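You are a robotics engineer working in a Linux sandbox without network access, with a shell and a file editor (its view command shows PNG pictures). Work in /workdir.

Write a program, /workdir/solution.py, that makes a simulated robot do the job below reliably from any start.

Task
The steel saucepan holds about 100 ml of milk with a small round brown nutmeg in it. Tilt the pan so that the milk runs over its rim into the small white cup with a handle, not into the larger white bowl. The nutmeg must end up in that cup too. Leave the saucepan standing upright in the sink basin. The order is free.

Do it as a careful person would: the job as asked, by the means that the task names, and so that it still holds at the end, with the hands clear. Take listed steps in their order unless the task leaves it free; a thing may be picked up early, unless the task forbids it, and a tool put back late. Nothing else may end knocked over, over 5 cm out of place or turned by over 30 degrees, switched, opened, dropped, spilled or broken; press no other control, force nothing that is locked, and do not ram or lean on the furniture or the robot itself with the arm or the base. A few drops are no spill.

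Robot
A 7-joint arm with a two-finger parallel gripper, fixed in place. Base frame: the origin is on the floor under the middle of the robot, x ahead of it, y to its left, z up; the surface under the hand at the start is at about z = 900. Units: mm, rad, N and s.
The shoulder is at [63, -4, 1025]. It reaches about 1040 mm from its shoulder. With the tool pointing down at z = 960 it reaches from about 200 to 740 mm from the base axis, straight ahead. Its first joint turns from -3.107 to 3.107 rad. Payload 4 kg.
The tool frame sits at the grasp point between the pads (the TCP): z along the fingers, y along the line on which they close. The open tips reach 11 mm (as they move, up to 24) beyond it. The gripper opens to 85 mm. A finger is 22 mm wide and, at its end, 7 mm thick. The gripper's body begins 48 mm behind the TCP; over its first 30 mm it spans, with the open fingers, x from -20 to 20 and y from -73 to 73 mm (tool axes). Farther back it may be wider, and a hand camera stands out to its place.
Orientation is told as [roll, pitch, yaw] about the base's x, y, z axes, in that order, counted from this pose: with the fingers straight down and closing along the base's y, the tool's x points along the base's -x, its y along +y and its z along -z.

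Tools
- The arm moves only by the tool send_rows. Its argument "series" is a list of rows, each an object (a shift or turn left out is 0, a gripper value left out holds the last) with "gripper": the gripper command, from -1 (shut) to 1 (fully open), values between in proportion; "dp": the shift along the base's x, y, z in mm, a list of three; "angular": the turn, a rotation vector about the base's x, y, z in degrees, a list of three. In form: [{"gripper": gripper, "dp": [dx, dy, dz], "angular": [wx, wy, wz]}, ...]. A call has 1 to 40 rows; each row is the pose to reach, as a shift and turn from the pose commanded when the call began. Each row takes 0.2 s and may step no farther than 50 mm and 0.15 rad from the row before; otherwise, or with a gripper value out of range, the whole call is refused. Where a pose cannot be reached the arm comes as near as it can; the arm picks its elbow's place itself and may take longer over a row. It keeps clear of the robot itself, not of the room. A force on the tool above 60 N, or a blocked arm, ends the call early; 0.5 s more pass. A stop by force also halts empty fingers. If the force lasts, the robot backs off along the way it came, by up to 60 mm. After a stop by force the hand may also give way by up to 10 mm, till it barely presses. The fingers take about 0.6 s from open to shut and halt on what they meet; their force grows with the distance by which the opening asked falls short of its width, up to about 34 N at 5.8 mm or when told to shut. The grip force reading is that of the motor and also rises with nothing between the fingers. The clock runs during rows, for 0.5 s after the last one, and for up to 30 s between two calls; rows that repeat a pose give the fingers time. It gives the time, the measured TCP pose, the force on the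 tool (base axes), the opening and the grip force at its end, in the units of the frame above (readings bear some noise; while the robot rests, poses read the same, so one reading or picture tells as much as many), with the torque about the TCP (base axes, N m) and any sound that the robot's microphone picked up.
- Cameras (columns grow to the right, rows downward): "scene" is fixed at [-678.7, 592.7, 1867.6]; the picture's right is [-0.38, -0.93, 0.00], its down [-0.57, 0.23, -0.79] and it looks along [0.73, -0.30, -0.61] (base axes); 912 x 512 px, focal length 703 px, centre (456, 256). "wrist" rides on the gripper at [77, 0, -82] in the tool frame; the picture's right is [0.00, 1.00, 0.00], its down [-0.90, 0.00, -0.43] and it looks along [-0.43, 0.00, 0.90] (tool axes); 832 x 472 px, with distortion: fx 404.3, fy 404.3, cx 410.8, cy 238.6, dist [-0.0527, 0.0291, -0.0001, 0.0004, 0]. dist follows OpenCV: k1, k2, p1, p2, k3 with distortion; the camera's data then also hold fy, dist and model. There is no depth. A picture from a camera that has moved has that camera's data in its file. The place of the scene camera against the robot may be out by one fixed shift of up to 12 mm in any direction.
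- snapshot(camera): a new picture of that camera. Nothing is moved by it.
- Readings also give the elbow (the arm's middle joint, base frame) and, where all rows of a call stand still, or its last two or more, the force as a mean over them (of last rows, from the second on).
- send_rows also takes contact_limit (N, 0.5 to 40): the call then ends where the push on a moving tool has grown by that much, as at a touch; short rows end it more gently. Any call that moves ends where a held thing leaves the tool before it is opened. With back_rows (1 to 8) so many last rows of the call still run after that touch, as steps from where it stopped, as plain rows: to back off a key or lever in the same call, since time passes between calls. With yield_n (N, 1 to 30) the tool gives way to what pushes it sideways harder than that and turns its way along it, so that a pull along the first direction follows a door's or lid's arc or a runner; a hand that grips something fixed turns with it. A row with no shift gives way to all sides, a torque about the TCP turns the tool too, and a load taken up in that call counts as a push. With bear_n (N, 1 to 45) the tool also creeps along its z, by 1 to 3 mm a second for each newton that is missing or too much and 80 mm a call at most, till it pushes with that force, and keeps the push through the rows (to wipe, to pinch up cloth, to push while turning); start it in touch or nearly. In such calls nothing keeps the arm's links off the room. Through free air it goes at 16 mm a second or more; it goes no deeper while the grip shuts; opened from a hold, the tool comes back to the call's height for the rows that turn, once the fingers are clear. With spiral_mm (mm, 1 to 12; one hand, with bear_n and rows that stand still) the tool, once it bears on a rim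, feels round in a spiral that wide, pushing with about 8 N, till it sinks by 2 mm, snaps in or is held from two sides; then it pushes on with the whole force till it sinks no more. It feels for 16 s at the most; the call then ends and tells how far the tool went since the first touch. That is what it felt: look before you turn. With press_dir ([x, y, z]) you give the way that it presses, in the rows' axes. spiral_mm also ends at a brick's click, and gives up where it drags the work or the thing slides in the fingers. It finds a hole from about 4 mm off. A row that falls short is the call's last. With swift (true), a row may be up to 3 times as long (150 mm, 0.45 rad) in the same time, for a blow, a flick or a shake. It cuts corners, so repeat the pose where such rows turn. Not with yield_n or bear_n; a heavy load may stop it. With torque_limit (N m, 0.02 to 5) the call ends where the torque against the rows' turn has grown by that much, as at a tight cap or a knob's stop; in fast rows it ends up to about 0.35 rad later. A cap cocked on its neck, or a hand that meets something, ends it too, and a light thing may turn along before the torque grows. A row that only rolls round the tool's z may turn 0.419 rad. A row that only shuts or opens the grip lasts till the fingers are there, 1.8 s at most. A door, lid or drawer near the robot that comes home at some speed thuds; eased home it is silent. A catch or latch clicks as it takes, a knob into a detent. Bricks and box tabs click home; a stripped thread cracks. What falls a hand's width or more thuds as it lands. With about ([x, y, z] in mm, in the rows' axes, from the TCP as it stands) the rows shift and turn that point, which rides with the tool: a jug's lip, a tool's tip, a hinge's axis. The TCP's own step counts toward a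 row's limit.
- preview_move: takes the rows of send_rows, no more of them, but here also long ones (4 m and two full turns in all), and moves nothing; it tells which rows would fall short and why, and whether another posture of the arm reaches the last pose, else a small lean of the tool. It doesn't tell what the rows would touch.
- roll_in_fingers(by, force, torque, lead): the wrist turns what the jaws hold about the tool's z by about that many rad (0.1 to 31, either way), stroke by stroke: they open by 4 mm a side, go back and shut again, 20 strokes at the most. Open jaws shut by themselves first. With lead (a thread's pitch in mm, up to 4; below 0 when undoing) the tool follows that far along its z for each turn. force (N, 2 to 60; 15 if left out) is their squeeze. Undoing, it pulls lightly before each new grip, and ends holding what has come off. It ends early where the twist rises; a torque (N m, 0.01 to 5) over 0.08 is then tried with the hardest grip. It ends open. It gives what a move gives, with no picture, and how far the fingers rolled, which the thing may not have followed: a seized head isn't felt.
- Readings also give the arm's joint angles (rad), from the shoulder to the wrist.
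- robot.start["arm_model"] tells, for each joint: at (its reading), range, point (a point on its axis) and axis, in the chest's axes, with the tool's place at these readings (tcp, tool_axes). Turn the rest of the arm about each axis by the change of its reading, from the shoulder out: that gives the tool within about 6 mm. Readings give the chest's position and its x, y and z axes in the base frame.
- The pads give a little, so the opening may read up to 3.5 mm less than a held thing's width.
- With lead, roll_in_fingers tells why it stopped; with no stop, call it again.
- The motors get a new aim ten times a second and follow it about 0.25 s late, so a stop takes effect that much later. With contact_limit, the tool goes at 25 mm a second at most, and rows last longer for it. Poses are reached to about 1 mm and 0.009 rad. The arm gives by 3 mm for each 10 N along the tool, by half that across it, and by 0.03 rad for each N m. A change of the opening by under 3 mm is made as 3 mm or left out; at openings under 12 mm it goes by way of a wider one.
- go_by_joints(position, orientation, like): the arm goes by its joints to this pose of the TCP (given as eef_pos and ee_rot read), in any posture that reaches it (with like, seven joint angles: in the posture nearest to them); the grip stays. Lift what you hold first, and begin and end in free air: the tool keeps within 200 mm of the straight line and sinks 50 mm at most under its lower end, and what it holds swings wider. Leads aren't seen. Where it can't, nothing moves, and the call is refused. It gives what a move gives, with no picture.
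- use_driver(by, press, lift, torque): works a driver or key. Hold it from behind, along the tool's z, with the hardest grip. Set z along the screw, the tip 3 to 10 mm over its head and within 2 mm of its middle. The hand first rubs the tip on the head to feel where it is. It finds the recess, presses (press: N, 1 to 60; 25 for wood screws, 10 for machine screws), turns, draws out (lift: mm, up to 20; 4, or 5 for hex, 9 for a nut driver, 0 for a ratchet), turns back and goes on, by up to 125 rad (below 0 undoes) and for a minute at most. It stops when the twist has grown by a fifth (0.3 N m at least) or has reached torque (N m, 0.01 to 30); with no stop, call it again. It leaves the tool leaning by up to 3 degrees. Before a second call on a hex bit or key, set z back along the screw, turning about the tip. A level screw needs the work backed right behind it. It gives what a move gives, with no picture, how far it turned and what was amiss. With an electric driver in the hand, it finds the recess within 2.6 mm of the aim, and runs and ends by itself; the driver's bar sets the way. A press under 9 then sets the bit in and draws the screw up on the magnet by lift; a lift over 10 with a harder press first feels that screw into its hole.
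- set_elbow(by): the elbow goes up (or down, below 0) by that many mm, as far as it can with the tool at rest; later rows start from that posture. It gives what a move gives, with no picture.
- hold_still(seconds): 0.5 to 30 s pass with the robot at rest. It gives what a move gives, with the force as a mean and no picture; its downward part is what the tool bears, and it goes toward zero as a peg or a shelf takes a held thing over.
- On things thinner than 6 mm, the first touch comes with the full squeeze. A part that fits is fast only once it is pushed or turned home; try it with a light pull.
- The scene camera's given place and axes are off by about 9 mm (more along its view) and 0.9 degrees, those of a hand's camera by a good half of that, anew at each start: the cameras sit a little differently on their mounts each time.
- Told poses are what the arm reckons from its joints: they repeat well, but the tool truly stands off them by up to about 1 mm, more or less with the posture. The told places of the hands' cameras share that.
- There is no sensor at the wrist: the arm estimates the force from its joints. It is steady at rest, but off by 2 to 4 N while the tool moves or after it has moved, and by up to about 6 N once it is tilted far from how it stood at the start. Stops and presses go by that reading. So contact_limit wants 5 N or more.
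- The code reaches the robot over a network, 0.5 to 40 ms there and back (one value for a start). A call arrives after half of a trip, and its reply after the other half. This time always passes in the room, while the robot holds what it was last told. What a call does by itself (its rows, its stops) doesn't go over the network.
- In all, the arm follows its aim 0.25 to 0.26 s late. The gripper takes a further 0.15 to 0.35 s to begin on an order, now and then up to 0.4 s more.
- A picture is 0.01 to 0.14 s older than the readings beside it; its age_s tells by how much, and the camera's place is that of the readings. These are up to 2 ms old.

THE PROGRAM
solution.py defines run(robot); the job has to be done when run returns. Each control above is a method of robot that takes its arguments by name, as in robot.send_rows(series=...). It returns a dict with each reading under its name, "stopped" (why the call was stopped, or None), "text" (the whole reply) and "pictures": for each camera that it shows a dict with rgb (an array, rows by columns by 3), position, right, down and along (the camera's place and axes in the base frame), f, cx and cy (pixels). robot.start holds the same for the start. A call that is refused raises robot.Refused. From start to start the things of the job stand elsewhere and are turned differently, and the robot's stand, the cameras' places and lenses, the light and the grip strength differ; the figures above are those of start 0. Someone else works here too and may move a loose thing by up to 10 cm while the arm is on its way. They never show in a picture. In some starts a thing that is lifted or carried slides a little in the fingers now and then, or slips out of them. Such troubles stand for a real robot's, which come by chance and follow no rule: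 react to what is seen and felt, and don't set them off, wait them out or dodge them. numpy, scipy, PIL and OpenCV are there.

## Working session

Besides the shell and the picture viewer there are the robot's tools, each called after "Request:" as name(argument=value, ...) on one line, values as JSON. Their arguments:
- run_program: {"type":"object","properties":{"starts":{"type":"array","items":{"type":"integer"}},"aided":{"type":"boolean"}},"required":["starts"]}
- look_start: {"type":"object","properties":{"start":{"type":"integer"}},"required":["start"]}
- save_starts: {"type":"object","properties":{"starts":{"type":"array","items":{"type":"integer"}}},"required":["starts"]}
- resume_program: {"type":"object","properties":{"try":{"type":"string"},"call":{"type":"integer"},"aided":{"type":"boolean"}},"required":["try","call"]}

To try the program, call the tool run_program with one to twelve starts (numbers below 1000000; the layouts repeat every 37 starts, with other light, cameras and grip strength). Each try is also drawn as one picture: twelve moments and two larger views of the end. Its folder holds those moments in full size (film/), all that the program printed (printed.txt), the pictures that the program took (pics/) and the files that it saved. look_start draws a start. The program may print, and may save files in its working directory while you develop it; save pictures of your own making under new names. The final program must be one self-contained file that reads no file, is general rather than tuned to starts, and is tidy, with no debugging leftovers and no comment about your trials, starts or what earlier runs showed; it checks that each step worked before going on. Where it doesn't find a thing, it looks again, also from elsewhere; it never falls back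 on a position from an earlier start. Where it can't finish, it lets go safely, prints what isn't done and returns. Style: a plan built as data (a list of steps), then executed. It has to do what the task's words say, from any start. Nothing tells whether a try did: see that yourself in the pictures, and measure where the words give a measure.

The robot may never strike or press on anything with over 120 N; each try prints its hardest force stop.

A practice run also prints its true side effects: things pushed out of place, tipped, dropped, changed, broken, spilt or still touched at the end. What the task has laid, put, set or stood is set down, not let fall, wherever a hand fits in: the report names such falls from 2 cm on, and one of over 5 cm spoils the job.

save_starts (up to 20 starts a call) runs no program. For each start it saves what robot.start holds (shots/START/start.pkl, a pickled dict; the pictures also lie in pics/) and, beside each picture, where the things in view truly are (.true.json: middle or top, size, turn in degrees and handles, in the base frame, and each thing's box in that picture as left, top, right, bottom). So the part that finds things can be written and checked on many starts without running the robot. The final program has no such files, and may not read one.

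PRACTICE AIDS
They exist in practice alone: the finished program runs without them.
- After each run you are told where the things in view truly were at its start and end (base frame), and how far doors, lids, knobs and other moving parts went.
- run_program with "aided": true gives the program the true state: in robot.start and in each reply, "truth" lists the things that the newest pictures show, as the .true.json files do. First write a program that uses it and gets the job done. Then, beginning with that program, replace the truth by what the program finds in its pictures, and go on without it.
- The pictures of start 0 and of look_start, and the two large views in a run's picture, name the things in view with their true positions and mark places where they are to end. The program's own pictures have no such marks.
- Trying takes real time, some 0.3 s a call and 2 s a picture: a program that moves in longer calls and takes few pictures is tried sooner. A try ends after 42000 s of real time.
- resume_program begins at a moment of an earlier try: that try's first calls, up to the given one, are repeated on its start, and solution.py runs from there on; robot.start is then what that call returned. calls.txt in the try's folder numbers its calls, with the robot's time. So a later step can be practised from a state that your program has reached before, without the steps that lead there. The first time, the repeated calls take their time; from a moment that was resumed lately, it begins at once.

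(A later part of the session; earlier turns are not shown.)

```bash
cd /workdir; sed -n 1,420p solution.py
```

```text
"""Pour the milk and the nutmeg from the saucepan into the cup, then stand the pan in the sink.

Things are found by matching their outlines to the edges in the hand camera's pictures. The pan is
held at the root of its handle, with the fingertips against its wall. Its rim is watched while it is
held, so that the lip stays over the cup even if the pan slides in the fingers.

Lengths are in mm and angles in degrees. The pan's frame lies at the middle of its rim, with x
pointing away from the handle and z up.
"""
from collections import namedtuple
from heapq import heappop, heappush
from itertools import islice

import cv2
import numpy as np
from scipy.optimize import minimize
from scipy.spatial import cKDTree
from scipy.spatial.transform import Rotation

X, Y, Z = np.eye(3)

# The things.
COUNTER = 900.0
PAN_RADIUS, PAN_HEIGHT = 70.0, 80.0
HANDLE_END, HANDLE_WIDTH, HANDLE_DROP = 210.0, 22.0, 12.0
CUP_RADIUS, CUP_HEIGHT, CUP_REACH = 35.3, 71.0, 66.0
NUTMEG_RADIUS = 9.0
SINK_SIZE, SINK_DEPTH = (376.0, 436.0), 168.0
DRAIN = np.array([28.0, 0.0, -SINK_DEPTH])

# The robot.
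SHOULDER = np.array([60.0, 0.0, 1025.0])
UPPER_ARM, FOREARM, HAND = 421.0, 314.0, 310.0
TOOL_DOWN = np.diag([-1.0, 1.0, -1.0])
CAMERA, CAMERA_SLANT = np.array([77.0, 0.0, -82.0]), 25.5
READY_POSTURE = [-0.2, 0.0, 0.0, 1.6, 0.0, 1.3, 0.0]
FIRST_JOINT_STOP = 3.0
FULLY_OPEN = 85.0
MOST_ROWS = 40

# The way of working.
SURVEY_HEIGHT = COUNTER + 430
STATIONS = [(400, 70), (340, -90), (420, 290), (520, -60), (520, 160), (400, -250)]
CARRY_HEIGHT = COUNTER + PAN_HEIGHT + 42
CUP_DISTANCE = PAN_RADIUS + CUP_REACH + 12
LOW_TILT, AIMING_TILT, BALANCE_TILT, DRAINING_TILT, FULL_TILT = 40.0, 50.0, 70.0, 95.0, 121.0
MOST_SLIDE, MOST_PITCH = 10.0, 16.0
MOST_OVERLAP = 5.0
MOST_ROUTES = 30
SETBACKS = 7

# Blur in pixels for searching and for measuring, and the least match that counts as seen.
ROUGH, SHARP = 1.8, 1.0
SEEN = 0.45


class Trouble(Exception):
    """A step did not work."""


def require(condition, complaint):
    if not condition:
        raise Trouble(complaint)


# ---------------------------------------------------------------------------------------- geometry

def turn(axis, degrees):
    return Rotation.from_rotvec(np.radians(degrees) * np.asarray(axis)).as_matrix()


def pose(position=(0, 0, 0), rotation=np.eye(3)):
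    frame = np.eye(4)
    frame[:3, :3], frame[:3, 3] = rotation, position
    return frame


def upright(position, yaw):
    return pose(position, turn(Z, yaw))


def at_height(frame, height):
    return pose((*frame[:2, 3], height), frame[:3, :3])


def apply(frame, points):
    return np.asarray(points) @ frame[:3, :3].T + frame[:3, 3]


def heading(degrees):
    angle = np.radians(degrees)
    return np.stack([np.cos(angle), np.sin(angle), np.zeros_like(angle)], -1)


def bearing(vector):
    return np.degrees(np.arctan2(vector[1], vector[0]))


def tilt_of(frame):
    return np.degrees(np.arccos(np.clip(frame[2, 2], -1, 1)))


def apart(points, place):
    """Distance on the level."""
    return np.linalg.norm((np.asarray(points) - place)[..., :2], axis=-1)


def grid(*axes):
    return np.stack(np.meshgrid(*axes, indexing='ij'), -1).reshape(-1, len(axes)).astype(float)


def around(reach, step):
    return np.arange(-(reach // step), reach // step + 1) * step


def ring(radius, count=64):
    return heading(np.arange(count) * 360 / count) * radius


def gap(a, b):
    """Distance and angle between two poses."""
    spin = Rotation.from_matrix(b[:3, :3] @ a[:3, :3].T)
    return np.linalg.norm(b[:3, 3] - a[:3, 3]), np.degrees(spin.magnitude())


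def blend(a, b, share):
    spin = Rotation.from_matrix(b[:3, :3] @ a[:3, :3].T).as_rotvec()
    return pose(a[:3, 3] + share * (b[:3, 3] - a[:3, 3]),
                Rotation.from_rotvec(share * spin).as_matrix() @ a[:3, :3])


def timed(waypoints, speed, spin):
    """Poses 0.2 s apart along the waypoints, easing in and out; speed and spin are per second."""
    legs = [max(d / speed, a / spin, 1e-6) for d, a in map(gap, waypoints, waypoints[1:])]
    marks = np.r_[0, np.cumsum(legs)]
    count = int(np.ceil(marks[-1] / 0.2)) + 2
    pace = np.minimum(np.minimum(np.arange(1, count + 1), np.arange(count, 0, -1)), 3)
    places = np.interp(np.cumsum(pace) / pace.sum() * marks[-1], marks, np.arange(len(marks)))
    starts = np.minimum(places.astype(int), len(legs) - 1)
    return [blend(waypoints[i], waypoints[i + 1], s - i) for i, s in zip(starts, places)]


def leaning(degrees):
    """Tool orientation with the camera in front and the fingertips leaning forward."""
    return turn(Y, -degrees) @ turn(Z, 180) @ TOOL_DOWN


def eye_at(place, ahead=0.0):
    """Tool pose that puts the camera at a place, looking down or by some degrees ahead."""
    rotation = leaning(CAMERA_SLANT + ahead)
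    return pose(np.asarray(place) - rotation @ CAMERA, rotation)


READY = eye_at((*STATIONS[0], SURVEY_HEIGHT))

# Tool poses in the pan's frame: holding it, and looking at it.
GRIP = pose((-83.7, 0, -19), leaning(20))
HOVER = eye_at((-40, 0, 250), ahead=5)


def slid_pans(slides):
    """Rotations and places of a pan slid by (forward, sideways, up, pitch, roll, yaw) in the pads."""
    pads = np.array([GRIP[0, 3], 0, -HANDLE_DROP])
    rotations = Rotation.from_rotvec(slides[..., [4, 3, 5]], degrees=True).as_matrix()
    return rotations, pads - rotations @ pads + slides[..., :3]


# Tilt, and the lip's place behind and above the middle of the cup's rim. Up to LOW_TILT the pan stays
# just over the counter, so that a slip cannot go far. The lip reaches well over the cup for the milk,
# which clings to the wall, and then draws back for the nutmeg, which leaves it with some speed.
LIP_PATH = np.array([(0, 78, 28), (20, 76, 23), (LOW_TILT, 75, 10), (45, 38, 39), (AIMING_TILT, 0, 48), (55, -3, 42),
                     (60, -4, 35), (65, -4, 28), (70, -4, 22), (80, -4, 12), (DRAINING_TILT, 3, 8), (100, 20, 8)])


def pouring(cup, way, lip, tilt):
    """Pan pose at a tilt. It pours toward the bearing `way`, over its rim at its own bearing `lip`."""
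    behind, above = (np.interp(tilt, LIP_PATH[:, 0], column) for column in LIP_PATH.T[1:])
    rotation = turn(np.cross(Z, heading(way)), tilt) @ turn(Z, way - lip)
    return pose(cup - behind * heading(way) + above * Z - rotation @ heading(lip) * PAN_RADIUS, rotation)


def pouring_path(cup, way, lip, first, last, step=2.5):
    return [pouring(cup, way, lip, tilt) for tilt in np.linspace(first, last, int(abs(last - first) / step) + 1)]


# ------------------------------------------------------------------------------------------ vision

def basin_edge():
    rays = ring(1.0)
    rounded = (np.abs(2 * rays[:, :2] / SINK_SIZE) ** 14).sum(1) ** (-1 / 14)
    return rays * rounded[:, None]


# Outlines, each a set of curves about the middle of the thing's rim.
PAN_RIM = np.array([ring(PAN_RADIUS - 3), ring(PAN_RADIUS)])
CUP_RIM = np.array([ring(CUP_RADIUS - 2.8), ring(CUP_RADIUS)])
BASIN = np.array([basin_edge(), ring(32) + DRAIN, ring(44) + DRAIN])
NEAR_ARC = heading(np.linspace(60, 300, 97))
HELD_RIM = np.array([NEAR_ARC * (PAN_RADIUS - inset) for inset in (3, 0.9, 0)])
HELD_FLOOR = np.array([NEAR_ARC * (PAN_RADIUS - 7) - (PAN_HEIGHT - 3) * Z])


def sample(image, pixels):
    """Image values at pixel places given as (..., n, 2)."""
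    rows = pixels.reshape(-1, *pixels.shape[-2:]).astype(np.float32)
    return cv2.remap(image, rows, None, cv2.INTER_LINEAR).reshape(*pixels.shape[:-1], *image.shape[2:])


class View:
    """A picture of the hand camera; `offset` is the error of the camera's mount in tool axes."""

    def __init__(self, picture, tool, offset):
        self.rgb, self.tool = picture['rgb'], tool
        self.axes = np.array([picture['right'], picture['down'], picture['along']], float)
        self.place = np.asarray(picture['position'], float) + tool[:3, :3] @ offset
        self.focal = np.array([picture['f'], picture.get('fy', picture['f'])])
        self.centre = np.array([picture['cx'], picture['cy']])
        self.dist = np.asarray(picture.get('dist', np.zeros(5)), float)
        self.tone = np.sqrt(self.rgb.astype(np.float32) + 8)
        self.edges = {blur: self.edge_tensor(blur) for blur in (ROUGH, SHARP)}

    def edge_tensor(self, blur):
        smooth = cv2.GaussianBlur(self.tone, (0, 0), blur)
        gx, gy = (cv2.Sobel(smooth, cv2.CV_32F, *order, scale=blur / 8) for order in ((1, 0), (0, 1)))
        return np.dstack([(gx * gx).sum(2), (gx * gy).sum(2), (gy * gy).sum(2)])

    def project(self, points):
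        local = (np.asarray(points) - self.place) @ self.axes.T
        flat = local[..., :2] / np.maximum(local[..., 2:], 1.0)
        r2 = np.minimum((flat ** 2).sum(-1, keepdims=True), 4.0)
        return flat * (1 + self.dist[0] * r2 + self.dist[1] * r2 ** 2) * self.focal + self.centre

    def rays(self):
        """Directions through every second pixel, as an image."""
        rows, columns = (np.arange(0, n, 2) for n in self.rgb.shape[:2])
        pixels = grid(rows, columns)[:, None, ::-1]
        flat = cv2.undistortPoints((pixels - self.centre) / self.focal, np.eye(3), self.dist)[:, 0]
        return (np.c_[flat, np.ones(len(flat))] @ self.axes).reshape(len(rows), len(columns), 3)

    def shows(self, pixels, border=2):
        rows, columns = self.rgb.shape[:2]
        return ((pixels > border) & (pixels < (columns - 1 - border, rows - 1 - border))).all(-1)

    def colours(self, points):
        return sample(cv2.GaussianBlur(self.rgb, (0, 0), 1.5), self.project(points)) + 12.0

    def match(self, outlines, blur):
        """How well outlines (..., curves, points, 3) run along edges of the picture, from 0 to 1."""
        pixels = self.project(outlines)
        tangent = np.gradient(pixels, axis=-2)
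        tx, ty = np.moveaxis(tangent / (np.linalg.norm(tangent, axis=-1, keepdims=True) + 1e-9), -1, 0)
        xx, xy, yy = np.moveaxis(sample(self.edges[blur], pixels), -1, 0)
        along = np.maximum(xx * tx * tx + 2 * xy * tx * ty + yy * ty * ty, 0)
        contrast = np.maximum(np.sqrt(np.maximum(xx + yy - along, 0)) - np.sqrt(along), 0)
        shown = self.shows(pixels)
        support = (shown * contrast / (contrast + 0.25)).mean(-1) / np.maximum(shown.mean(-1), 0.6)
        return support.mean(-1)


def best_fits(score, guesses, count, spacing):
    """Search the guesses roughly, then polish the best few; gives their values, best first.

    score(values, blur) rates rows of values. What all the guesses agree on is left as it is.
    """
    rough = np.concatenate([score(part, ROUGH) for part in np.array_split(guesses, len(guesses) // 2000 + 1)])
    free = np.eye(guesses.shape[1])[np.ptp(guesses, axis=0) > 0]
    options = dict(initial_simplex=np.vstack([np.zeros(len(free)), 0.8 * np.eye(len(free))]),
                   xatol=0.05, fatol=1e-3)
    fits = []
    for _ in range(count):
        start = guesses[rough.argmax()]
        rough[np.abs(guesses - start).max(1) < spacing] = -1
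        fit = minimize(lambda shift: -score((start + shift @ free)[None], SHARP)[0], np.zeros(len(free)),
                       method='Nelder-Mead', options=options)
        fits.append((fit.fun, start + fit.x @ free))
    return [values for _, values in sorted(fits, key=lambda fit: fit[0])]


def fit_outline(views, outline, guesses, count=1):
    """Places among the guesses where the outline fits all the views, best first."""
    def score(places, blur):
        curves = outline[:, ::2] if blur == ROUGH else outline
        return np.mean([view.match(places[:, None, None] + curves, blur) for view in views], 0)
    return best_fits(score, guesses, count, spacing=25)


def locate(views, outline, guess, reach, rise=0):
    """The outline's place near a guess, or None unless every view shows it there."""
    step = 1.5 if reach < 20 else 2.0
    place, = fit_outline(views, outline, guess + grid(around(reach, step), around(reach, step), around(rise, 3)))
    shown = min(view.match(place + outline, SHARP) for view in views) > SEEN
    return place if shown and abs(place[2] - guess[2]) < rise + 5 else None


def sightings(views, outline, height, rise):
    """Places at this height, give or take `rise`, where every view shows the outline."""
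    guesses = grid(np.arange(150, 800, 3), np.arange(-500, 850, 3), [height])
    guesses = guesses[np.all([view.shows(view.project(guesses)) for view in views], 0)]
    places = (locate(views, outline, rough, 12, rise) for rough in fit_outline(views, outline, guesses, 3))
    return (place for place in places if place is not None)


def pan_at(view, place):
    """Pose of the pan whose rim lies at the place, or None if no handle stands out from it."""
    yaws = np.arange(-180, 180, 0.5)
    middle = place - 7 * Z - np.arange(PAN_RADIUS + 10, 170, 3)[:, None] * heading(yaws)[:, None]
    half = heading(yaws + 90)[:, None] * HANDLE_WIDTH / 2
    scores = np.minimum(*(view.match((middle + side)[:, None], SHARP) for side in (half, -half)))
    return upright(place, yaws[scores.argmax()]) if scores.max() > 0.38 else None


def is_white(view, cup):
    colour = np.median(view.colours(cup + ring(CUP_RADIUS - 1.5)), 0)
    return colour.min() > 0.55 * colour.max() and colour.mean() > 0.7 * np.median(view.rgb)


def holds_milk(view, cup):
    """From above, an empty cup's floor lies in shadow, while milk is as bright as the rim."""
    middle, rim = view.colours(cup + np.array([ring(8) - 30 * Z, ring(CUP_RADIUS - 1.5)]))
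    return np.median(middle) > 0.65 * np.median(rim)


def darkness(view, spots):
    """How much darker the picture is at each spot than on each of the sides round it."""
    cores, skirts = (spots[:, None] + ring(radius, 16) for radius in (5, 13))
    darker = np.log(view.colours(skirts) / view.colours(cores))[..., 2]
    return darker * view.shows(view.project(skirts)).all(1, keepdims=True)


def holds_nutmeg(view, pan, drain):
    """Whether a small dark ball lies in the pan, leaving out where the drain may show."""
    spots = grid(around(58, 1.5), around(58, 1.5), [NUTMEG_RADIUS + 2 - PAN_HEIGHT])
    spots = apply(pan, spots[apart(spots, 0) < 58])
    return (np.quantile(darkness(view, spots[apart(spots, drain) > 55]), 0.25, axis=1) > 0.48).any()


def nutmeg_astray(before, after, cup):
    """Whether a small dark ball has come to lie near the cup between two views from one place."""
    spots = cup + grid(around(200, 2.5), around(200, 2.5), [NUTMEG_RADIUS - CUP_HEIGHT])
    at_rim = spots + (after.place - spots) * (cup[2] - spots[0, 2]) / (after.place[2] - spots[0, 2])
    in_the_open = (apart(spots, cup) > CUP_RADIUS - 5) & (apart(at_rim, cup) > CUP_RADIUS + 2)
    spots = spots[in_the_open & before.shows(before.project(spots), border=30)]
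    darkened = darkness(after, spots) - np.maximum(darkness(before, spots), 0)
    return (np.quantile(darkened, 0.25, axis=1) > 0.44).any()


def held_match(view, slides, curves, blur):
    rotations, places = slid_pans(slides)
    points = curves[:, ::2 if blur == ROUGH else 1] @ rotations.transpose(0, 2, 1)[:, None] + places[:, None, None]
    return view.match(apply(view.tool @ np.linalg.inv(GRIP), points), blur)


def measure_slide(view, before):
    """How the pan has slid in the fingers, or None if its rim is not seen.

    Of slides that fit alike, the likelier wins: a small change, square to the pads, and downhill.
    """
    downhill = np.array([0, 0, -1, tilt_of(view.tool @ np.linalg.inv(GRIP)) < BALANCE_TILT, 0, 0])

    def score(slides, blur):
        change = (((slides - before) / (5, 0.5, 4, 10, 0.7, 1)) ** 2).sum(1)
        askew = ((slides[:, [1, 4, 5]] / (0.5, 0.7, 1)) ** 2).sum(1)
        uphill = (np.maximum(np.minimum(before * downhill, 0) - slides * downhill - 0.5, 0) ** 2).sum(1)
        return (held_match(view, slides, HELD_RIM, blur) + 0.4 * held_match(view, slides, HELD_FLOOR, ROUGH)
                - 0.015 * np.log1p(change) - 0.002 * askew - 0.005 * uphill)

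    guesses = grid(np.arange(-4, 41), [0], np.arange(-27, 6, 1.5), np.arange(-16, 37, 2), [0], [0])
    braced = (np.abs(guesses[:, 0] - 0.3 * np.maximum(guesses[:, 3], 0)) < 9) & (guesses[:, 2] > -22)
    for part in (guesses[braced], guesses[~braced]):
        slide = best_fits(score, np.vstack([part, before + 0.1]), 5, spacing=3)[0]
        if held_match(view, slide[None], HELD_RIM, SHARP)[0] > SEEN:
            return slide
    return None


def standing_things(views):
    """Points on what stands on the counter, by stereo between the first view and the others."""
    def mean(image):
        return cv2.blur(image, (7, 7))

    def laid_out(index, points):
        image = sample(greys[index], views[index].project(points))
        return image, mean(image), mean(image * image) - mean(image) ** 2

    greys = [cv2.GaussianBlur(view.tone.mean(2), (0, 0), 1.0) for view in views]
    eye, rays = views[0].place, views[0].rays()
    rays /= -rays[..., 2:]
    a, a_mean, a_spread = laid_out(0, eye + 100 * rays)
    heights, likeness = np.arange(COUNTER - 20, COUNTER + 230, 4), []
    for height in heights:
        others = (laid_out(index, eye + (eye[2] - height) * rays) for index in range(1, len(views)))
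        pairs = [2 * (mean(a * b) - a_mean * b_mean) / (a_spread + b_spread + 0.1 * (a_mean - b_mean) ** 2 + 0.01)
                 for b, b_mean, b_spread in others]
        likeness.append(np.sort(pairs, 0)[1:].mean(0))
    best, height = np.max(likeness, 0), heights[np.argmax(likeness, 0)]
    rival = np.where(np.abs(heights[:, None, None] - height) > 16, likeness, -1).max(0)
    points = eye + (eye[2] - height)[..., None] * rays
    shown = [view.shows(view.project(points), border=12) for view in views]
    sure = shown[0] & (np.sum(shown, 0) >= len(views) - 1) & (best > 0.65) & (best > rival + 0.1)
    points = points[sure & (height > COUNTER + 18)]
    for radius, fewest in ((8, 14), (20, 30)):
        points = points[cKDTree(points).query_ball_point(points, radius, return_length=True) >= fewest]
    return points


# ---------------------------------------------------------------------------------------- planning

# Balls (x, y, z, radius) that stand for the pan in its frame and for the hand in the tool's frame.
PAN_BALLS = np.array([(x, y, -depth, 0) for depth in np.linspace(0, PAN_HEIGHT, 5) for x, y, _ in ring(PAN_RADIUS, 32)]
                     + [(-x, 0, -HANDLE_DROP, 12) for x in (120, 160, HANDLE_END - 5)])
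HAND_BALLS = np.array([(0, 0, -z, 52) for z in np.linspace(80, HAND, 6)] + [(62, y, -108, 32) for y in (-25, 25)])


def obstacles(tops):
    """Search tree of the columns that reach from these points down to the counter."""
    columns = np.vstack([tops - depth * Z for depth in range(0, 230, 8)] + [SHOULDER - 400 * Z])
    kept = columns[columns[:, 2] > COUNTER]
    return cKDTree(kept[np.unique(np.round(kept / 6), axis=0, return_index=True)[1]])
```

```bash
cd /workdir; sed -n 420,975p solution.py
```

```text
def elbows(wrist, swivels):
    """Elbow places for a wrist place, swivelled by these angles from the highest one."""
    span = np.linalg.norm(wrist - SHOULDER)
    line = (wrist - SHOULDER) / span
    along = (span ** 2 + UPPER_ARM ** 2 - FOREARM ** 2) / (2 * span)
    side = np.cross(line, Z) / np.linalg.norm(line[:2])
    outward = heading(np.asarray(swivels)) @ np.array([np.cross(side, line), side, line])
    return SHOULDER + along * line + np.sqrt(max(UPPER_ARM ** 2 - along ** 2, 0)) * outward


def off_segment(points, a, b):
    share = np.clip((points - a) @ (b - a) / ((b - a) @ (b - a)), 0, 1)
    return np.linalg.norm(points - a - share[:, None] * (b - a), axis=1)


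def off_pan(points, pan):
    """Distances from the pan's body, below zero inside it."""
    local = (points - pan[:3, 3]) @ pan[:3, :3]
    out = np.array([apart(local, 0) - PAN_RADIUS, np.abs(local[:, 2] + PAN_HEIGHT / 2) - PAN_HEIGHT / 2])
    return np.hypot(*np.maximum(out, 0)) + np.minimum(out.max(0), 0)


def margins(pan, grip, room):
    """Room to spare at a pan pose: in reach, in the wrist's bend, to the arm, to things, to the counter."""
    tool = pan @ grip
    wrist = apply(tool, -HAND * Z)
    span = np.linalg.norm(wrist - SHOULDER)
    joints = elbows(wrist, (0, -20, 20, -40, 40))
    bend = np.degrees(np.arccos(np.clip(((wrist - joints) @ tool[:3, 2]).max() / FOREARM, -1, 1)))
    body, hand = apply(pan, PAN_BALLS[:, :3]), apply(tool, HAND_BALLS[:, :3])
    to_arm = [off_segment(body, SHOULDER - 300 * Z, SHOULDER) - 50, np.linalg.norm(body - SHOULDER, axis=1) - 68]
    for elbow in joints[:3]:
        to_arm += [off_segment(body, SHOULDER, elbow) - 48, off_segment(body, elbow, wrist) - 45]
    to_things = np.r_[off_pan(room.data, pan), room.query(hand, distance_upper_bound=100)[0] - HAND_BALLS[:, 3]]
    return np.array([min(span - 245, 730 - span), 3 * (117 - bend), (to_arm - PAN_BALLS[:, 3]).min(),
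                     to_things.min(), (hand[:, 2] - HAND_BALLS[:, 3]).min() - COUNTER])


def least_margins(pans, grip, room):
    return np.min([margins(pan, grip, room) for pan in pans], 0)


def tightness(pans, grip, room):
    """Near zero where every margin at every pose is ample; it grows steeply as they shrink."""
    return 3000 * np.exp(-least_margins(pans, grip, room) / 5).sum()


def plan_routes(start, goal, grip, room):
    """Lists of upright pan poses from start to goal by way of one bend, the short and roomy ones first."""
    first, last = (np.r_[frame[:3, 3], bearing(frame[:3, 0])] for frame in (start, goal))
    queue = []
    for index, (x, y, share) in enumerate(grid(around(120, 40), around(120, 40), np.linspace(0, 1, 5))):
        bend = (first + last) / 2 + (x, y, 0, (share - 0.5) * (last - first)[3])
        length = apart(first, bend) + apart(last, bend) + 20 * abs(share - 0.5)
        rows = np.vstack([np.linspace(first, bend, 10), np.linspace(bend, last, 10)[1:]])
        heappush(queue, (0.3 * length, index, False, rows))
    while queue:
        cost, index, rated, rows = heappop(queue)
        route = [upright(row[:3], row[3]) for row in rows]
        if rated:
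            yield route
        else:
            heappush(queue, (cost + tightness(route[2:-2], grip, room), index, True, rows))


def plan_stand(pan, sink, grip, room):
    """The nearest free place on the counter for the held pan, without turning it."""
    shifts = grid(around(360, 20), around(360, 20), [0])
    for shift in shifts[np.argsort(apart(shifts, 0))]:
        place = at_height(upright(pan[:3, 3] + shift, bearing(pan[:3, 0])), COUNTER + PAN_HEIGHT)
        ahead, aside, _ = place[:3, 3] - sink
        beside_sink = ahead > -SINK_SIZE[0] / 2 and abs(aside) > SINK_SIZE[1] / 2 + PAN_RADIUS
        if beside_sink and margins(place, grip, room).min() > 10:
            return place
    raise Trouble('there is no free place for the pan')


def plan_glance(cup, pan, grip, room):
    """Pose of the held pan from which the camera sees the cup past its side."""
    def cost(glance):
        way_there = [blend(pan, glance, share) for share in np.linspace(0.2, 1, 5)]
        return tightness(way_there, grip, room) + np.dot(gap(pan, glance), (0.5, 1))
    return min((at_height(upright(cup + CUP_DISTANCE * heading(yaw + side), yaw), CARRY_HEIGHT)
                for yaw in around(60, 10) for side in (-55, 55)), key=cost)


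def plan_pours(cup, pan, grip, room):
    """Pairs of (way, lip) for pouring from the pan's side of the cup, the roomiest first."""
    def cost(choice):
        poses = [pouring(cup, *choice, tilt) for tilt in (0, 20, 40, 50, 60, 70, 80, 95, 100, FULL_TILT)]
        return tightness(poses, grip, room) + 0.5 * abs(choice[0] - choice[1])
    choices = grid(bearing(cup - pan[:3, 3]) + around(60, 5), around(60, 15))
    return sorted((choice for choice in choices if abs(choice[0] - choice[1]) < 112), key=cost)


# ----------------------------------------------------------------------------------------- the arm

class Arm:
    """Moves given as tool poses, with a check after each call."""

    def __init__(self, robot):
        self.robot, self.state = robot, robot.start
        self.opening, self.holding, self.camera_offset = 1.0, False, np.zeros(3)

    @property
    def tool(self):
        return pose(self.state['eef_pos'], Rotation.from_euler('xyz', self.state['ee_rot']).as_matrix() @ TOOL_DOWN)

    def call(self, control, **arguments):
        try:
            self.state = control(**arguments)
        except self.robot.Refused as refusal:
            raise Trouble(f'the robot refused a move ({refusal})') from refusal
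        stopped = self.state['stopped']
        if self.holding and (self.state['gripper_width'] < HANDLE_WIDTH / 2 or 'left the tool' in (stopped or '')):
            self.holding = False
            raise Trouble('the pan slipped out of the fingers')
        require(not stopped or 'contact_limit' in arguments, stopped)
        return bool(stopped)

    def rows(self, poses):
        """Rows that lead through the poses; past a half turn, the turn is counted on in the same sense."""
        base, spin, rows = self.tool, np.zeros(3), []
        for frame in poses:
            short = Rotation.from_matrix(frame[:3, :3] @ base[:3, :3].T).as_rotvec(degrees=True)
            long = short * (1 - 360 / max(np.linalg.norm(short), 1e-9))
            spin = long if np.linalg.norm(long - spin) < np.linalg.norm(short - spin) else short
            rows.append({'gripper': self.opening, 'dp': (frame - base)[:3, 3].tolist(), 'angular': spin.tolist()})
        return rows

    def reaches(self, poses):
        return 'fall short' not in self.robot.preview_move(series=self.rows(poses))['text']

    def follow(self, waypoints, speed=180, spin=35, **touch):
        """Go along the waypoints; with contact_limit, tells whether a touch ended the move."""
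        poses = timed([self.tool, *waypoints], speed, spin)
        for first in range(0, len(poses), MOST_ROWS):
            part = poses[first:first + MOST_ROWS]
            if self.call(self.robot.send_rows, series=self.rows(part), **touch):
                return True
            distance, angle = gap(self.tool, part[-1])
            require(distance < 8 and angle < 4, 'a pose was out of reach')
        return False

    def travel(self, goal, may_unwind=True):
        """Take the empty hand up, across and down. On the way the first joint may wind round to its stop."""
        height = max(self.tool[2, 3], goal[2, 3])
        try:
            self.follow([at_height(self.tool, height), at_height(goal, height), goal])
        except Trouble:
            if not may_unwind or abs(self.state['joint angles'][0]) < FIRST_JOINT_STOP:
                raise
            self.swing_to(READY)
            self.travel(goal, may_unwind=False)
        self.raise_elbow()

    def swing_to(self, goal):
        orientation = Rotation.from_matrix(goal[:3, :3] @ TOOL_DOWN).as_euler('xyz')
        self.call(self.robot.go_by_joints, position=goal[:3, 3].tolist(), orientation=orientation.tolist(),
                  like=READY_POSTURE)

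    def raise_elbow(self):
        """Left to itself, the elbow drifts down toward the counter. The hand needs a moment to settle after."""
        sag = elbows(apply(self.tool, -HAND * Z), [0])[0, 2] - self.state['elbow'][2]
        if sag > 50:
            self.call(self.robot.set_elbow, by=float(sag - 10))
            self.call(self.robot.hold_still, seconds=0.5)

    def open_to(self, width):
        self.opening = 2 * width / FULLY_OPEN - 1
        self.call(self.robot.send_rows, series=[{'gripper': self.opening}] * 2)

    def release(self):
        self.holding = False
        self.open_to(55)
        self.follow([self.tool @ pose(-50 * Z)], speed=60)
        self.open_to(FULLY_OPEN)

    def look(self):
        return View(self.robot.snapshot(camera='wrist')['pictures']['wrist'], self.tool, self.camera_offset)

    def look_from(self, goal):
        self.travel(goal)
        return self.look()


# ----------------------------------------------------------------------------------------- the job

class Job:
    """What is known so far, and the steps of the plan."""

    def __init__(self, robot):
        self.arm = Arm(robot)
        self.pan = None              # pose in which the pan stands, or stood when it was taken
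        self.cup = self.sink = None  # middles of their rims
        self.clutter = None          # points on the other things near the cup
        self.dry_views = []          # round the cup, before the pour
        self.slide = np.zeros(6)     # of the pan in the fingers
        self.aim = None              # (way, lip) of the pour
        self.calibrated = self.in_sight = self.drained = self.poured = False

    @property
    def grip(self):
        rotation, place = slid_pans(self.slide)
        return np.linalg.inv(pose(place, rotation)) @ GRIP

    @property
    def held_pan(self):
        return self.arm.tool @ np.linalg.inv(self.grip)

    def room(self):
        """Obstacles for carrying the pan: the clutter and the cup, with room for the cup's handle."""
        return obstacles(np.vstack([self.clutter, self.cup + ring(CUP_REACH - 15)]))

    def search(self, outline, height, rise, first=0):
        """Go round the stations and give each place where the outline shows, with a view of it."""
        for station in STATIONS[first:] + STATIONS[:first]:
            views = [self.arm.look_from(eye_at((*np.add(station, shift), SURVEY_HEIGHT))) for shift in (25, -25)]
            for place in sightings(views, outline, height, rise):
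                yield place, views[-1]

    def measure_pan(self, reach):
        """Look at the pan from over its handle, and once more if that points elsewhere than was thought."""
        for _ in range(3):
            view = self.arm.look_from(self.pan @ HOVER)
            place = locate([view], PAN_RIM, self.pan[:3, 3], reach)
            pan = None if place is None else pan_at(view, place)
            require(pan is not None, 'the pan is not where it was seen')
            before, self.pan = self.pan, pan
            if gap(before, pan)[1] < 10:
                return view
        raise Trouble('the views of the handle disagree')

    def scan(self, x, y):
        shifts = [*(50 * heading(np.array([245, 335, 20, 110]))), 0]
        views = [self.arm.look_from(eye_at(np.array([x, y, SURVEY_HEIGHT]) + shift)) for shift in shifts]
        return standing_things(views[::-1])

    def watch_pan(self):
        self.in_sight = False
        require(abs(self.arm.state['gripper_width'] - HANDLE_WIDTH) < 3, 'the handle has turned in the fingers')
        for _ in range(2):
            view = self.arm.look()
            slide = measure_slide(view, self.slide)
            if slide is not None:
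                self.slide, self.in_sight = slide, True
                return view
        raise Trouble('the rim of the held pan is not seen')

    def check_hold(self):
        """A pan that has slid to the fingertips hangs loosely, so it has to be taken anew."""
        view = self.watch_pan()
        forward, _, up, pitch = self.slide[:4]
        require(max(forward, -up) < MOST_SLIDE and pitch < MOST_PITCH, 'the pan has slid far in the fingers')
        return view

    def carry(self, pans, speed=80, spin=25, **touch):
        return self.arm.follow([pan @ self.grip for pan in pans], speed, spin, **touch)

    def carry_to(self, goal):
        """Carry the pan by the first route that has room and that the arm can follow from its posture."""
        room = self.room()
        for route in islice(plan_routes(self.held_pan, goal, self.grip, room), MOST_ROUTES):
            needed = np.minimum(margins(route[0], self.grip, room), 2) - 2
            roomy = (least_margins(route, self.grip, room) >= needed).all()
            if roomy and self.arm.reaches([pan @ self.grip for pan in route[1:]]):
                self.carry(route[1:])
                self.arm.raise_elbow()
                return
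        raise Trouble('there is no way to carry the pan')

    def tilt_to(self, tilt, spin):
        self.carry(pouring_path(self.cup, *self.aim, tilt_of(self.held_pan), tilt)[:-1]
                   + [pouring(self.cup, *self.aim, tilt)], speed=70, spin=spin)
        self.arm.raise_elbow()

    def lower_pan(self, place):
        """Lower the pan from over the place till it stands, and let go."""
        self.carry([pose(20 * Z) @ place])
        for _ in range(3):
            touched = self.carry([pose(-15 * Z) @ place], speed=10, contact_limit=6)
            if touched and self.held_pan[2, 3] < place[2, 3] + 8:
                break
        require(touched and self.held_pan[2, 3] < place[2, 3] + 40, 'the pan did not come to rest')
        self.pan = place
        self.arm.release()

    def lower_as_it_hangs(self):
        """Any turn might empty a pan whose tilt is not known, so it is only drawn off the cup and lowered."""
        if self.aim is not None and tilt_of(self.held_pan) > LOW_TILT + 5:
            self.arm.follow([pose(-PAN_RADIUS * heading(self.aim[0])) @ self.arm.tool], speed=40)
        touched = self.arm.follow([pose(-250 * Z) @ self.arm.tool], speed=25, contact_limit=6)
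        require(touched, 'the pan did not come to rest')
        self.arm.release()

    def spare_wrist(self):
        """Make up for only a part of a large pitch; the pan levels itself as it lands."""
        self.slide[3] = min(self.slide[3], MOST_PITCH / 2)

    def withdraw(self):
        """Take the empty hand up, and out from under a tap."""
        tool = self.arm.tool
        if tool[2, 3] < COUNTER + 200:
            raised = at_height(tool, max(tool[2, 3] + 30, COUNTER + 70))
            back = -70 * heading(bearing(tool[:3, 3])) if apart(tool[:3, 3], SHOULDER) > 350 else np.zeros(3)
            self.arm.follow([raised, at_height(pose(back) @ tool, COUNTER + 230)], speed=100)
        self.arm.open_to(FULLY_OPEN)

    def let_go(self, anywhere):
        """Stand a held pan where it was taken from, or at the nearest free place, and clear the hand."""
        if self.arm.holding and not self.in_sight:
            self.lower_as_it_hangs()
        elif self.arm.holding:
            if self.aim is not None and tilt_of(self.held_pan) > 20:
                self.tilt_to(0, spin=20)
            self.spare_wrist()
            if self.held_pan[2, 3] < COUNTER + PAN_HEIGHT - 20:
                self.carry([at_height(self.held_pan, CARRY_HEIGHT)])
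            if anywhere:
                self.pan = plan_stand(self.held_pan, self.sink, self.grip, self.room())
            if apart(self.held_pan[:3, 3], self.pan[:3, 3]) > 20:
                self.carry_to(at_height(self.pan, CARRY_HEIGHT))
            self.lower_pan(self.pan)
        self.withdraw()

    def get_ready(self):
        self.withdraw()
        self.arm.swing_to(READY)

    def find_pan(self):
        for place, _ in self.search(PAN_RIM, COUNTER + PAN_HEIGHT, rise=21):
            for yaw in (0, -45, 45):
                view = self.arm.look_from(upright(place, yaw) @ HOVER)
                rim = locate([view], PAN_RIM, place, 18, rise=15)
                if rim is None:
                    break
                pan = pan_at(view, rim)
                if pan is not None:
                    self.pan = at_height(pan, COUNTER + PAN_HEIGHT)
                    self.poured = self.drained and not holds_nutmeg(view, pan, self.sink + DRAIN)
                    return
        raise Trouble('no upright pan is seen on the counter')

    def calibrate(self):
        """Seen from three sides, the pan seems to shift by the error of the camera's mount."""
        equations, seen = [], []
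        for yaw in (60, -60, 0):
            view = self.arm.look_from(self.pan @ upright((0, 0, 0), yaw) @ HOVER)
            place = locate([view], PAN_RIM, self.pan[:3, 3], 24, rise=21)
            require(place is not None, 'the pan is not where it was seen')
            equations.append(np.c_[X, Y, -view.tool[:3, :3]])
            seen.append(place - self.pan[2, 3] * Z)
        equations, seen = np.vstack(equations), np.concatenate(seen)
        solution = np.linalg.lstsq(equations, seen, rcond=None)[0]
        require(np.abs(equations @ solution - seen).max() < 4, 'the views of the pan disagree')
        self.pan[:2, 3] = solution[:2]
        self.arm.camera_offset = self.arm.camera_offset + solution[2:]
        self.calibrated = True

    def find_sink(self):
        for place, _ in self.search(BASIN, COUNTER, rise=15, first=2):
            self.sink = np.r_[place[:2], COUNTER]
            return
        raise Trouble('no sink is seen')

    def find_cup(self):
        for place, view in self.search(CUP_RIM, COUNTER + CUP_HEIGHT, rise=0):
            if is_white(view, place) and apart(place, self.sink) > max(SINK_SIZE) / 2:
                self.cup = locate([self.arm.look_from(eye_at(place + 260 * Z))], CUP_RIM, place, 18)
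                if self.cup is not None:
                    return
        raise Trouble('no small white cup is seen')

    def look_round_cup(self):
        """Three views that show all of the counter round the cup, to compare with after the pour."""
        near, far = eye_at((-100, 0, 270), ahead=8), eye_at((100, 0, 270), ahead=-8)
        self.dry_views = [self.arm.look_from(upright(self.cup, yaw) @ side)
                          for yaw, side in ((60, near), (0, far), (-60, near))]

    def map_clutter(self):
        """Scan beyond the cup, where the hand goes as it pours, and then round the cup."""
        x, y, beyond = max(self.cup[0], self.pan[0, 3]), self.cup[1], np.sign(self.cup[1] - self.pan[1, 3])
        points = np.vstack([self.scan(x, y + 280 * beyond), self.scan(x + 50, y - 20 * beyond)])
        in_pan = apply(np.linalg.inv(self.pan), points)
        on_pan = off_segment(in_pan * (1, 1, 0), 0 * X, -HANDLE_END * X) < HANDLE_WIDTH
        on_pan |= apart(in_pan, 0) < PAN_RADIUS + 15
        on_cup = apart(points, self.cup) < np.where(points[:, 2] < self.cup[2] + 20, CUP_REACH, CUP_RADIUS) + 10
        self.clutter = points[~(on_pan | on_cup)]

    def grip_pan(self):
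        """Straddle the handle, bring the fingertips up against the pan's wall, and shut."""
        self.arm.travel(READY)
        self.arm.swing_to(READY)
        self.measure_pan(reach=24)
        self.arm.open_to(48)
        behind, near_rim = self.pan @ pose(-14 * X) @ GRIP, HELD_RIM @ self.pan[:3, :3].T
        for height, manner in ((45, dict(speed=100)), (0, dict(speed=25, contact_limit=10))):
            touched = self.arm.follow([pose(45 * Z) @ behind, pose(height * Z) @ behind], **manner)
            require(not touched, 'the fingers met something on the way down')
            place = locate([self.arm.look()], near_rim, self.pan[:3, 3], 6, rise=3)
            require(place is not None and apart(place, self.pan[:3, 3]) < 5, 'the pan is not where it was seen')
        self.arm.open_to(HANDLE_WIDTH + 5)
        self.arm.follow([self.pan @ pose(5 * X) @ GRIP], speed=15)
        self.arm.open_to(0)
        width = self.arm.state['gripper_width']
        self.arm.holding, self.in_sight, self.aim = width > HANDLE_WIDTH / 2, False, None
        require(abs(width - HANDLE_WIDTH) < 4, 'the handle is not between the fingers')
        self.pan = at_height(self.arm.tool @ np.linalg.inv(GRIP), self.pan[2, 3])
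        self.pan = upright(self.pan[:3, 3], bearing(self.pan[:3, 0]))

        # The pan now lies in a known place in the hand, which refines the camera's offset.
        view = self.arm.look()
        guesses = grid(*[around(5, 0.5)] * 3, [0], [0], [0])
        shift = best_fits(lambda slides, blur: held_match(view, slides, HELD_RIM, blur), guesses, 3, spacing=2)[0]
        require(held_match(view, shift[None], HELD_RIM, SHARP)[0] > SEEN and np.abs(shift).max() < 5,
                'the pan does not sit right in the hand')
        self.arm.camera_offset = self.arm.camera_offset - GRIP[:3, :3].T @ shift[:3]
        self.slide, self.in_sight = np.zeros(6), True

    def lift_pan(self):
        for height, speed in ((self.pan[2, 3] + 20, 30), (CARRY_HEIGHT, 60)):
            self.carry([at_height(self.pan, height)], speed)
            self.check_hold()

    def check_cup(self):
        for _ in range(3):
            self.carry_to(plan_glance(self.cup, self.held_pan, self.grip, self.room()))
            place = locate([self.check_hold()], CUP_RIM, self.cup, 40)
            require(place is not None, 'the cup is not where it was seen')
            if apart(place, self.cup) < 8:
                self.cup = (self.cup + place) / 2
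                return
            self.cup = place
        raise Trouble('the cup does not stay in one place')

    def aim_pan(self):
        """Tilt the pan short of spilling, with its lip over the cup."""
        room = obstacles(self.clutter)
        self.aim = plan_pours(self.cup, self.held_pan, self.grip, room)[0]
        path = pouring_path(self.cup, *self.aim, 0, FULL_TILT, step=10)
        require(least_margins(path, self.grip, room).min() > -MOST_OVERLAP, 'there is no room to pour')
        self.carry_to(path[0])
        self.check_hold()
        self.tilt_to(LOW_TILT, spin=15)
        self.check_hold()
        for _ in range(4):
            self.tilt_to(AIMING_TILT, spin=6)
            self.check_hold()
            if gap(self.held_pan, pouring(self.cup, *self.aim, AIMING_TILT))[0] < 4:
                return
        raise Trouble('the pan keeps sliding in the fingers')

    def pour_milk(self):
        """Tilt the pan past level in one even move, and let the last of the milk run out."""
        self.tilt_to(DRAINING_TILT, spin=7.5)
        self.arm.call(self.arm.robot.hold_still, seconds=2)
        self.watch_pan()
        require(tilt_of(self.held_pan) > DRAINING_TILT - 12, 'the pan is not tilted far enough to drain')
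        self.drained = True

    def pour_nutmeg(self):
        """Past its balance the pan may swing back in the fingers, so it is tilted and watched by turns."""
        room = obstacles(self.clutter)
        for _ in range(14):
            tilt = min(tilt_of(self.held_pan) + 4, FULL_TILT)
            if margins(pouring(self.cup, *self.aim, tilt), self.grip, room).min() < -MOST_OVERLAP:
                break
            self.tilt_to(tilt, spin=5)
            self.watch_pan()
            if tilt_of(self.held_pan) > FULL_TILT - 3:
                break
        self.tilt_to(0, spin=22)
        view = self.watch_pan()
        require(not holds_nutmeg(view, self.held_pan, self.sink + DRAIN), 'the nutmeg is still in the pan')
        self.poured = True

    def stand_in_sink(self):
        """Pan and handle lie along the basin's length, a little to the front of a tap."""
        yaw = 70 * np.sign(self.sink[1])
        place = upright(self.sink + 62 * heading(yaw) - 20 * X + (PAN_HEIGHT - SINK_DEPTH) * Z, yaw)
        self.check_hold()
        self.carry_to(at_height(place, CARRY_HEIGHT))
        self.watch_pan()
        self.spare_wrist()
        self.lower_pan(place)

    def check_pan(self):
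        view = self.measure_pan(reach=30)
        self.poured = not holds_nutmeg(view, self.pan, self.sink + DRAIN)
        require(self.poured, 'the nutmeg is still in the pan')

    def check_milk(self):
        self.withdraw()
        view = self.arm.look_from(eye_at(self.cup + 260 * Z))
        place = locate([view], CUP_RIM, self.cup, 40)
        require(place is not None and holds_milk(view, place), 'no cup with milk is seen')

    def check_nutmeg(self):
        """The nutmeg sinks in the milk, so it shows only where it has missed the cup."""
        for before in self.dry_views:
            require(not nutmeg_astray(before, self.arm.look_from(before.tool), self.cup), 'it lies beside the cup')


# ---------------------------------------------------------------------------------------- the plan

# After a setback the hand lets go and the plan goes on from the step named by `retry`.
Step = namedtuple('Step', 'name action retry skip', defaults=(None, lambda job: False))

PLAN = [
    Step('get ready', Job.get_ready, 'get ready'),
    Step('find the pan', Job.find_pan, 'get ready'),
    Step('calibrate the camera', Job.calibrate, 'get ready', skip=lambda job: job.calibrated),
    Step('find the sink', Job.find_sink, 'find the sink', skip=lambda job: job.sink is not None),
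    Step('find the cup', Job.find_cup, 'find the cup', skip=lambda job: job.poured),
    Step('look round the cup', Job.look_round_cup, 'get ready', skip=lambda job: job.drained),
    Step('map the things near the cup', Job.map_clutter, 'get ready', skip=lambda job: job.poured),
    Step('grip the pan', Job.grip_pan, 'get ready'),
    Step('lift the pan', Job.lift_pan, 'get ready'),
    Step('check the place of the cup', Job.check_cup, 'get ready', skip=lambda job: job.poured),
    Step('bring the lip over the cup', Job.aim_pan, 'get ready', skip=lambda job: job.poured),
    Step('pour the milk', Job.pour_milk, 'get ready', skip=lambda job: job.poured),
    Step('pour the nutmeg', Job.pour_nutmeg, 'get ready', skip=lambda job: job.poured),
    Step('stand the pan in the sink', Job.stand_in_sink, 'get ready'),
    Step('see the pan upright and empty', Job.check_pan),
    Step('see the milk in the cup', Job.check_milk),
    Step('make sure of the nutmeg', Job.check_nutmeg),
]


def back_off(job):
    for anywhere in (False, True, True):
        try:
            return job.let_go(anywhere)
        except Trouble as trouble:
            print(f'Could not let go: {trouble}.')


def run(robot):
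    job, names = Job(robot), [step.name for step in PLAN]
    index, setbacks = 0, 0
    while index < len(PLAN):
        step = PLAN[index]
        try:
            if not step.skip(job):
                step.action(job)
            index += 1
        except Trouble as trouble:
            print(f'Could not {step.name}: {trouble}.')
            setbacks += 1
            back_off(job)
            if step.retry is None or setbacks > SETBACKS or job.arm.holding:
                print('Not done:', ', '.join(later.name for later in PLAN[index:] if not later.skip(job)))
                return
            index = names.index(step.retry)
    print('Done: the milk and the nutmeg are poured, and the pan stands in the sink.')
```

```bash
cd /workdir; sed -n 95,150p runs/052_start263/calls.txt; cat dev/probe_nutmeg.py; cat runs/065_start263/printed.txt; ls runs/065_start263/pics runs/058_start263/pics
```

```text
95 143.5 s send_rows
96 143.5 s snapshot
97 151.4 s send_rows
98 151.4 s snapshot
99 151.9 s snapshot
100 152.4 s preview_move
101 159.9 s send_rows
102 162.9 s set_elbow
103 163.9 s hold_still
104 164.0 s snapshot
105 167.9 s send_rows
106 170.4 s send_rows
107 172.0 s send_rows
108 173.9 s send_rows
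109 175.2 s send_rows
110 177.1 s send_rows
111 179.3 s set_elbow
112 180.3 s hold_still
113 180.3 s snapshot
114 183.3 s send_rows
115 184.2 s send_rows
116 188.3 s send_rows
117 188.3 s snapshot
118 191.2 s send_rows
119 191.2 s snapshot
120 194.3 s send_rows
121 194.3 s snapshot
122 197.6 s send_rows
123 197.7 s snapshot
import numpy as np
def run(robot):
    T = {t['name']: t for t in robot.snapshot(camera='wrist')['truth']}
    if 'nutmeg' not in T:
        print('NUTMEG not listed'); return
    y = np.radians(T['cup']['yaw']); c = np.array(T['cup']['centre'][:2]) - 15.5 * np.array([np.cos(y), np.sin(y)])
    print('NUTMEG off cup axis', round(np.linalg.norm(T['nutmeg']['centre'][:2] - c)), 'z', T['nutmeg']['centre'][2])
not listed from (0, 0, 260)
not listed from (25, 0, 200)
not listed from (-25, 0, 200)
not listed from (0, 25, 200)
not listed from (0, -25, 200)
runs/058_start263/pics:
149_wrist.json
149_wrist.png
150_wrist.json
150_wrist.png

runs/065_start263/pics:
149_wrist.json
149_wrist.png
151_wrist.json
151_wrist.png
154_wrist.json
154_wrist.png
156_wrist.json
156_wrist.png
158_wrist.json
158_wrist.png
160_wrist.json
160_wrist.png
```

View /workdir/runs/052_start263/film.png

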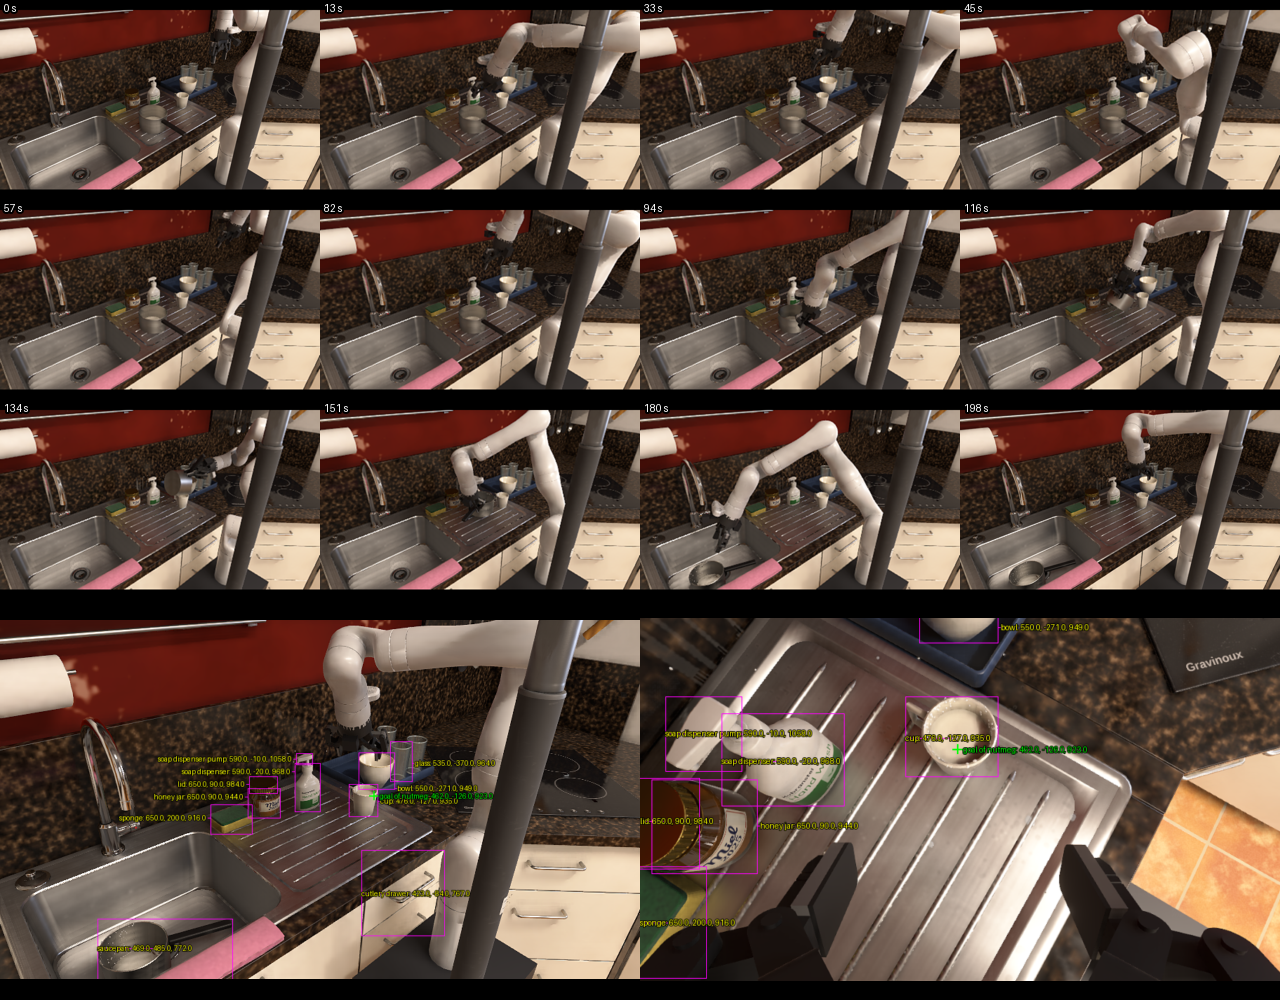

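```bash
cd /workdir; sed -n 66,95p runs/052_start263/calls.txt; python3 - <<'E'
import cv2,numpy as np,glob
n=[98,102,104,107,109,111,114,116,119,120,126,137]
ims=[]
for i in n:
    im=cv2.imread(f'runs/052_start263/pics/{i:03d}_wrist.png'); im=cv2.resize(im,(555,315)); cv2.putText(im,str(i),(5,20),0,0.7,(0,255,255),2); ims.append(im)
cv2.imwrite('m.png',np.vstack([np.hstack(ims[i:i+3]) for i in range(0,12,3)]))
E
```

```text
66 96.0 s send_rows
67 96.0 s snapshot
68 98.0 s send_rows
69 98.0 s snapshot
70 99.9 s send_rows
71 99.9 s snapshot
72 100.8 s preview_move
73 104.2 s send_rows
74 104.2 s snapshot
75 106.5 s preview_move
76 111.9 s send_rows
77 111.9 s snapshot
78 116.1 s send_rows
79 116.1 s snapshot
80 119.2 s send_rows
81 119.2 s snapshot
82 126.8 s send_rows
83 129.3 s hold_still
84 129.3 s snapshot
85 131.8 s send_rows
86 131.8 s snapshot
87 134.1 s send_rows
88 134.1 s snapshot
89 136.6 s send_rows
90 136.6 s snapshot
91 138.9 s send_rows
92 138.9 s snapshot
93 141.2 s send_rows
94 141.2 s snapshot
95 143.5 s send_rows
```

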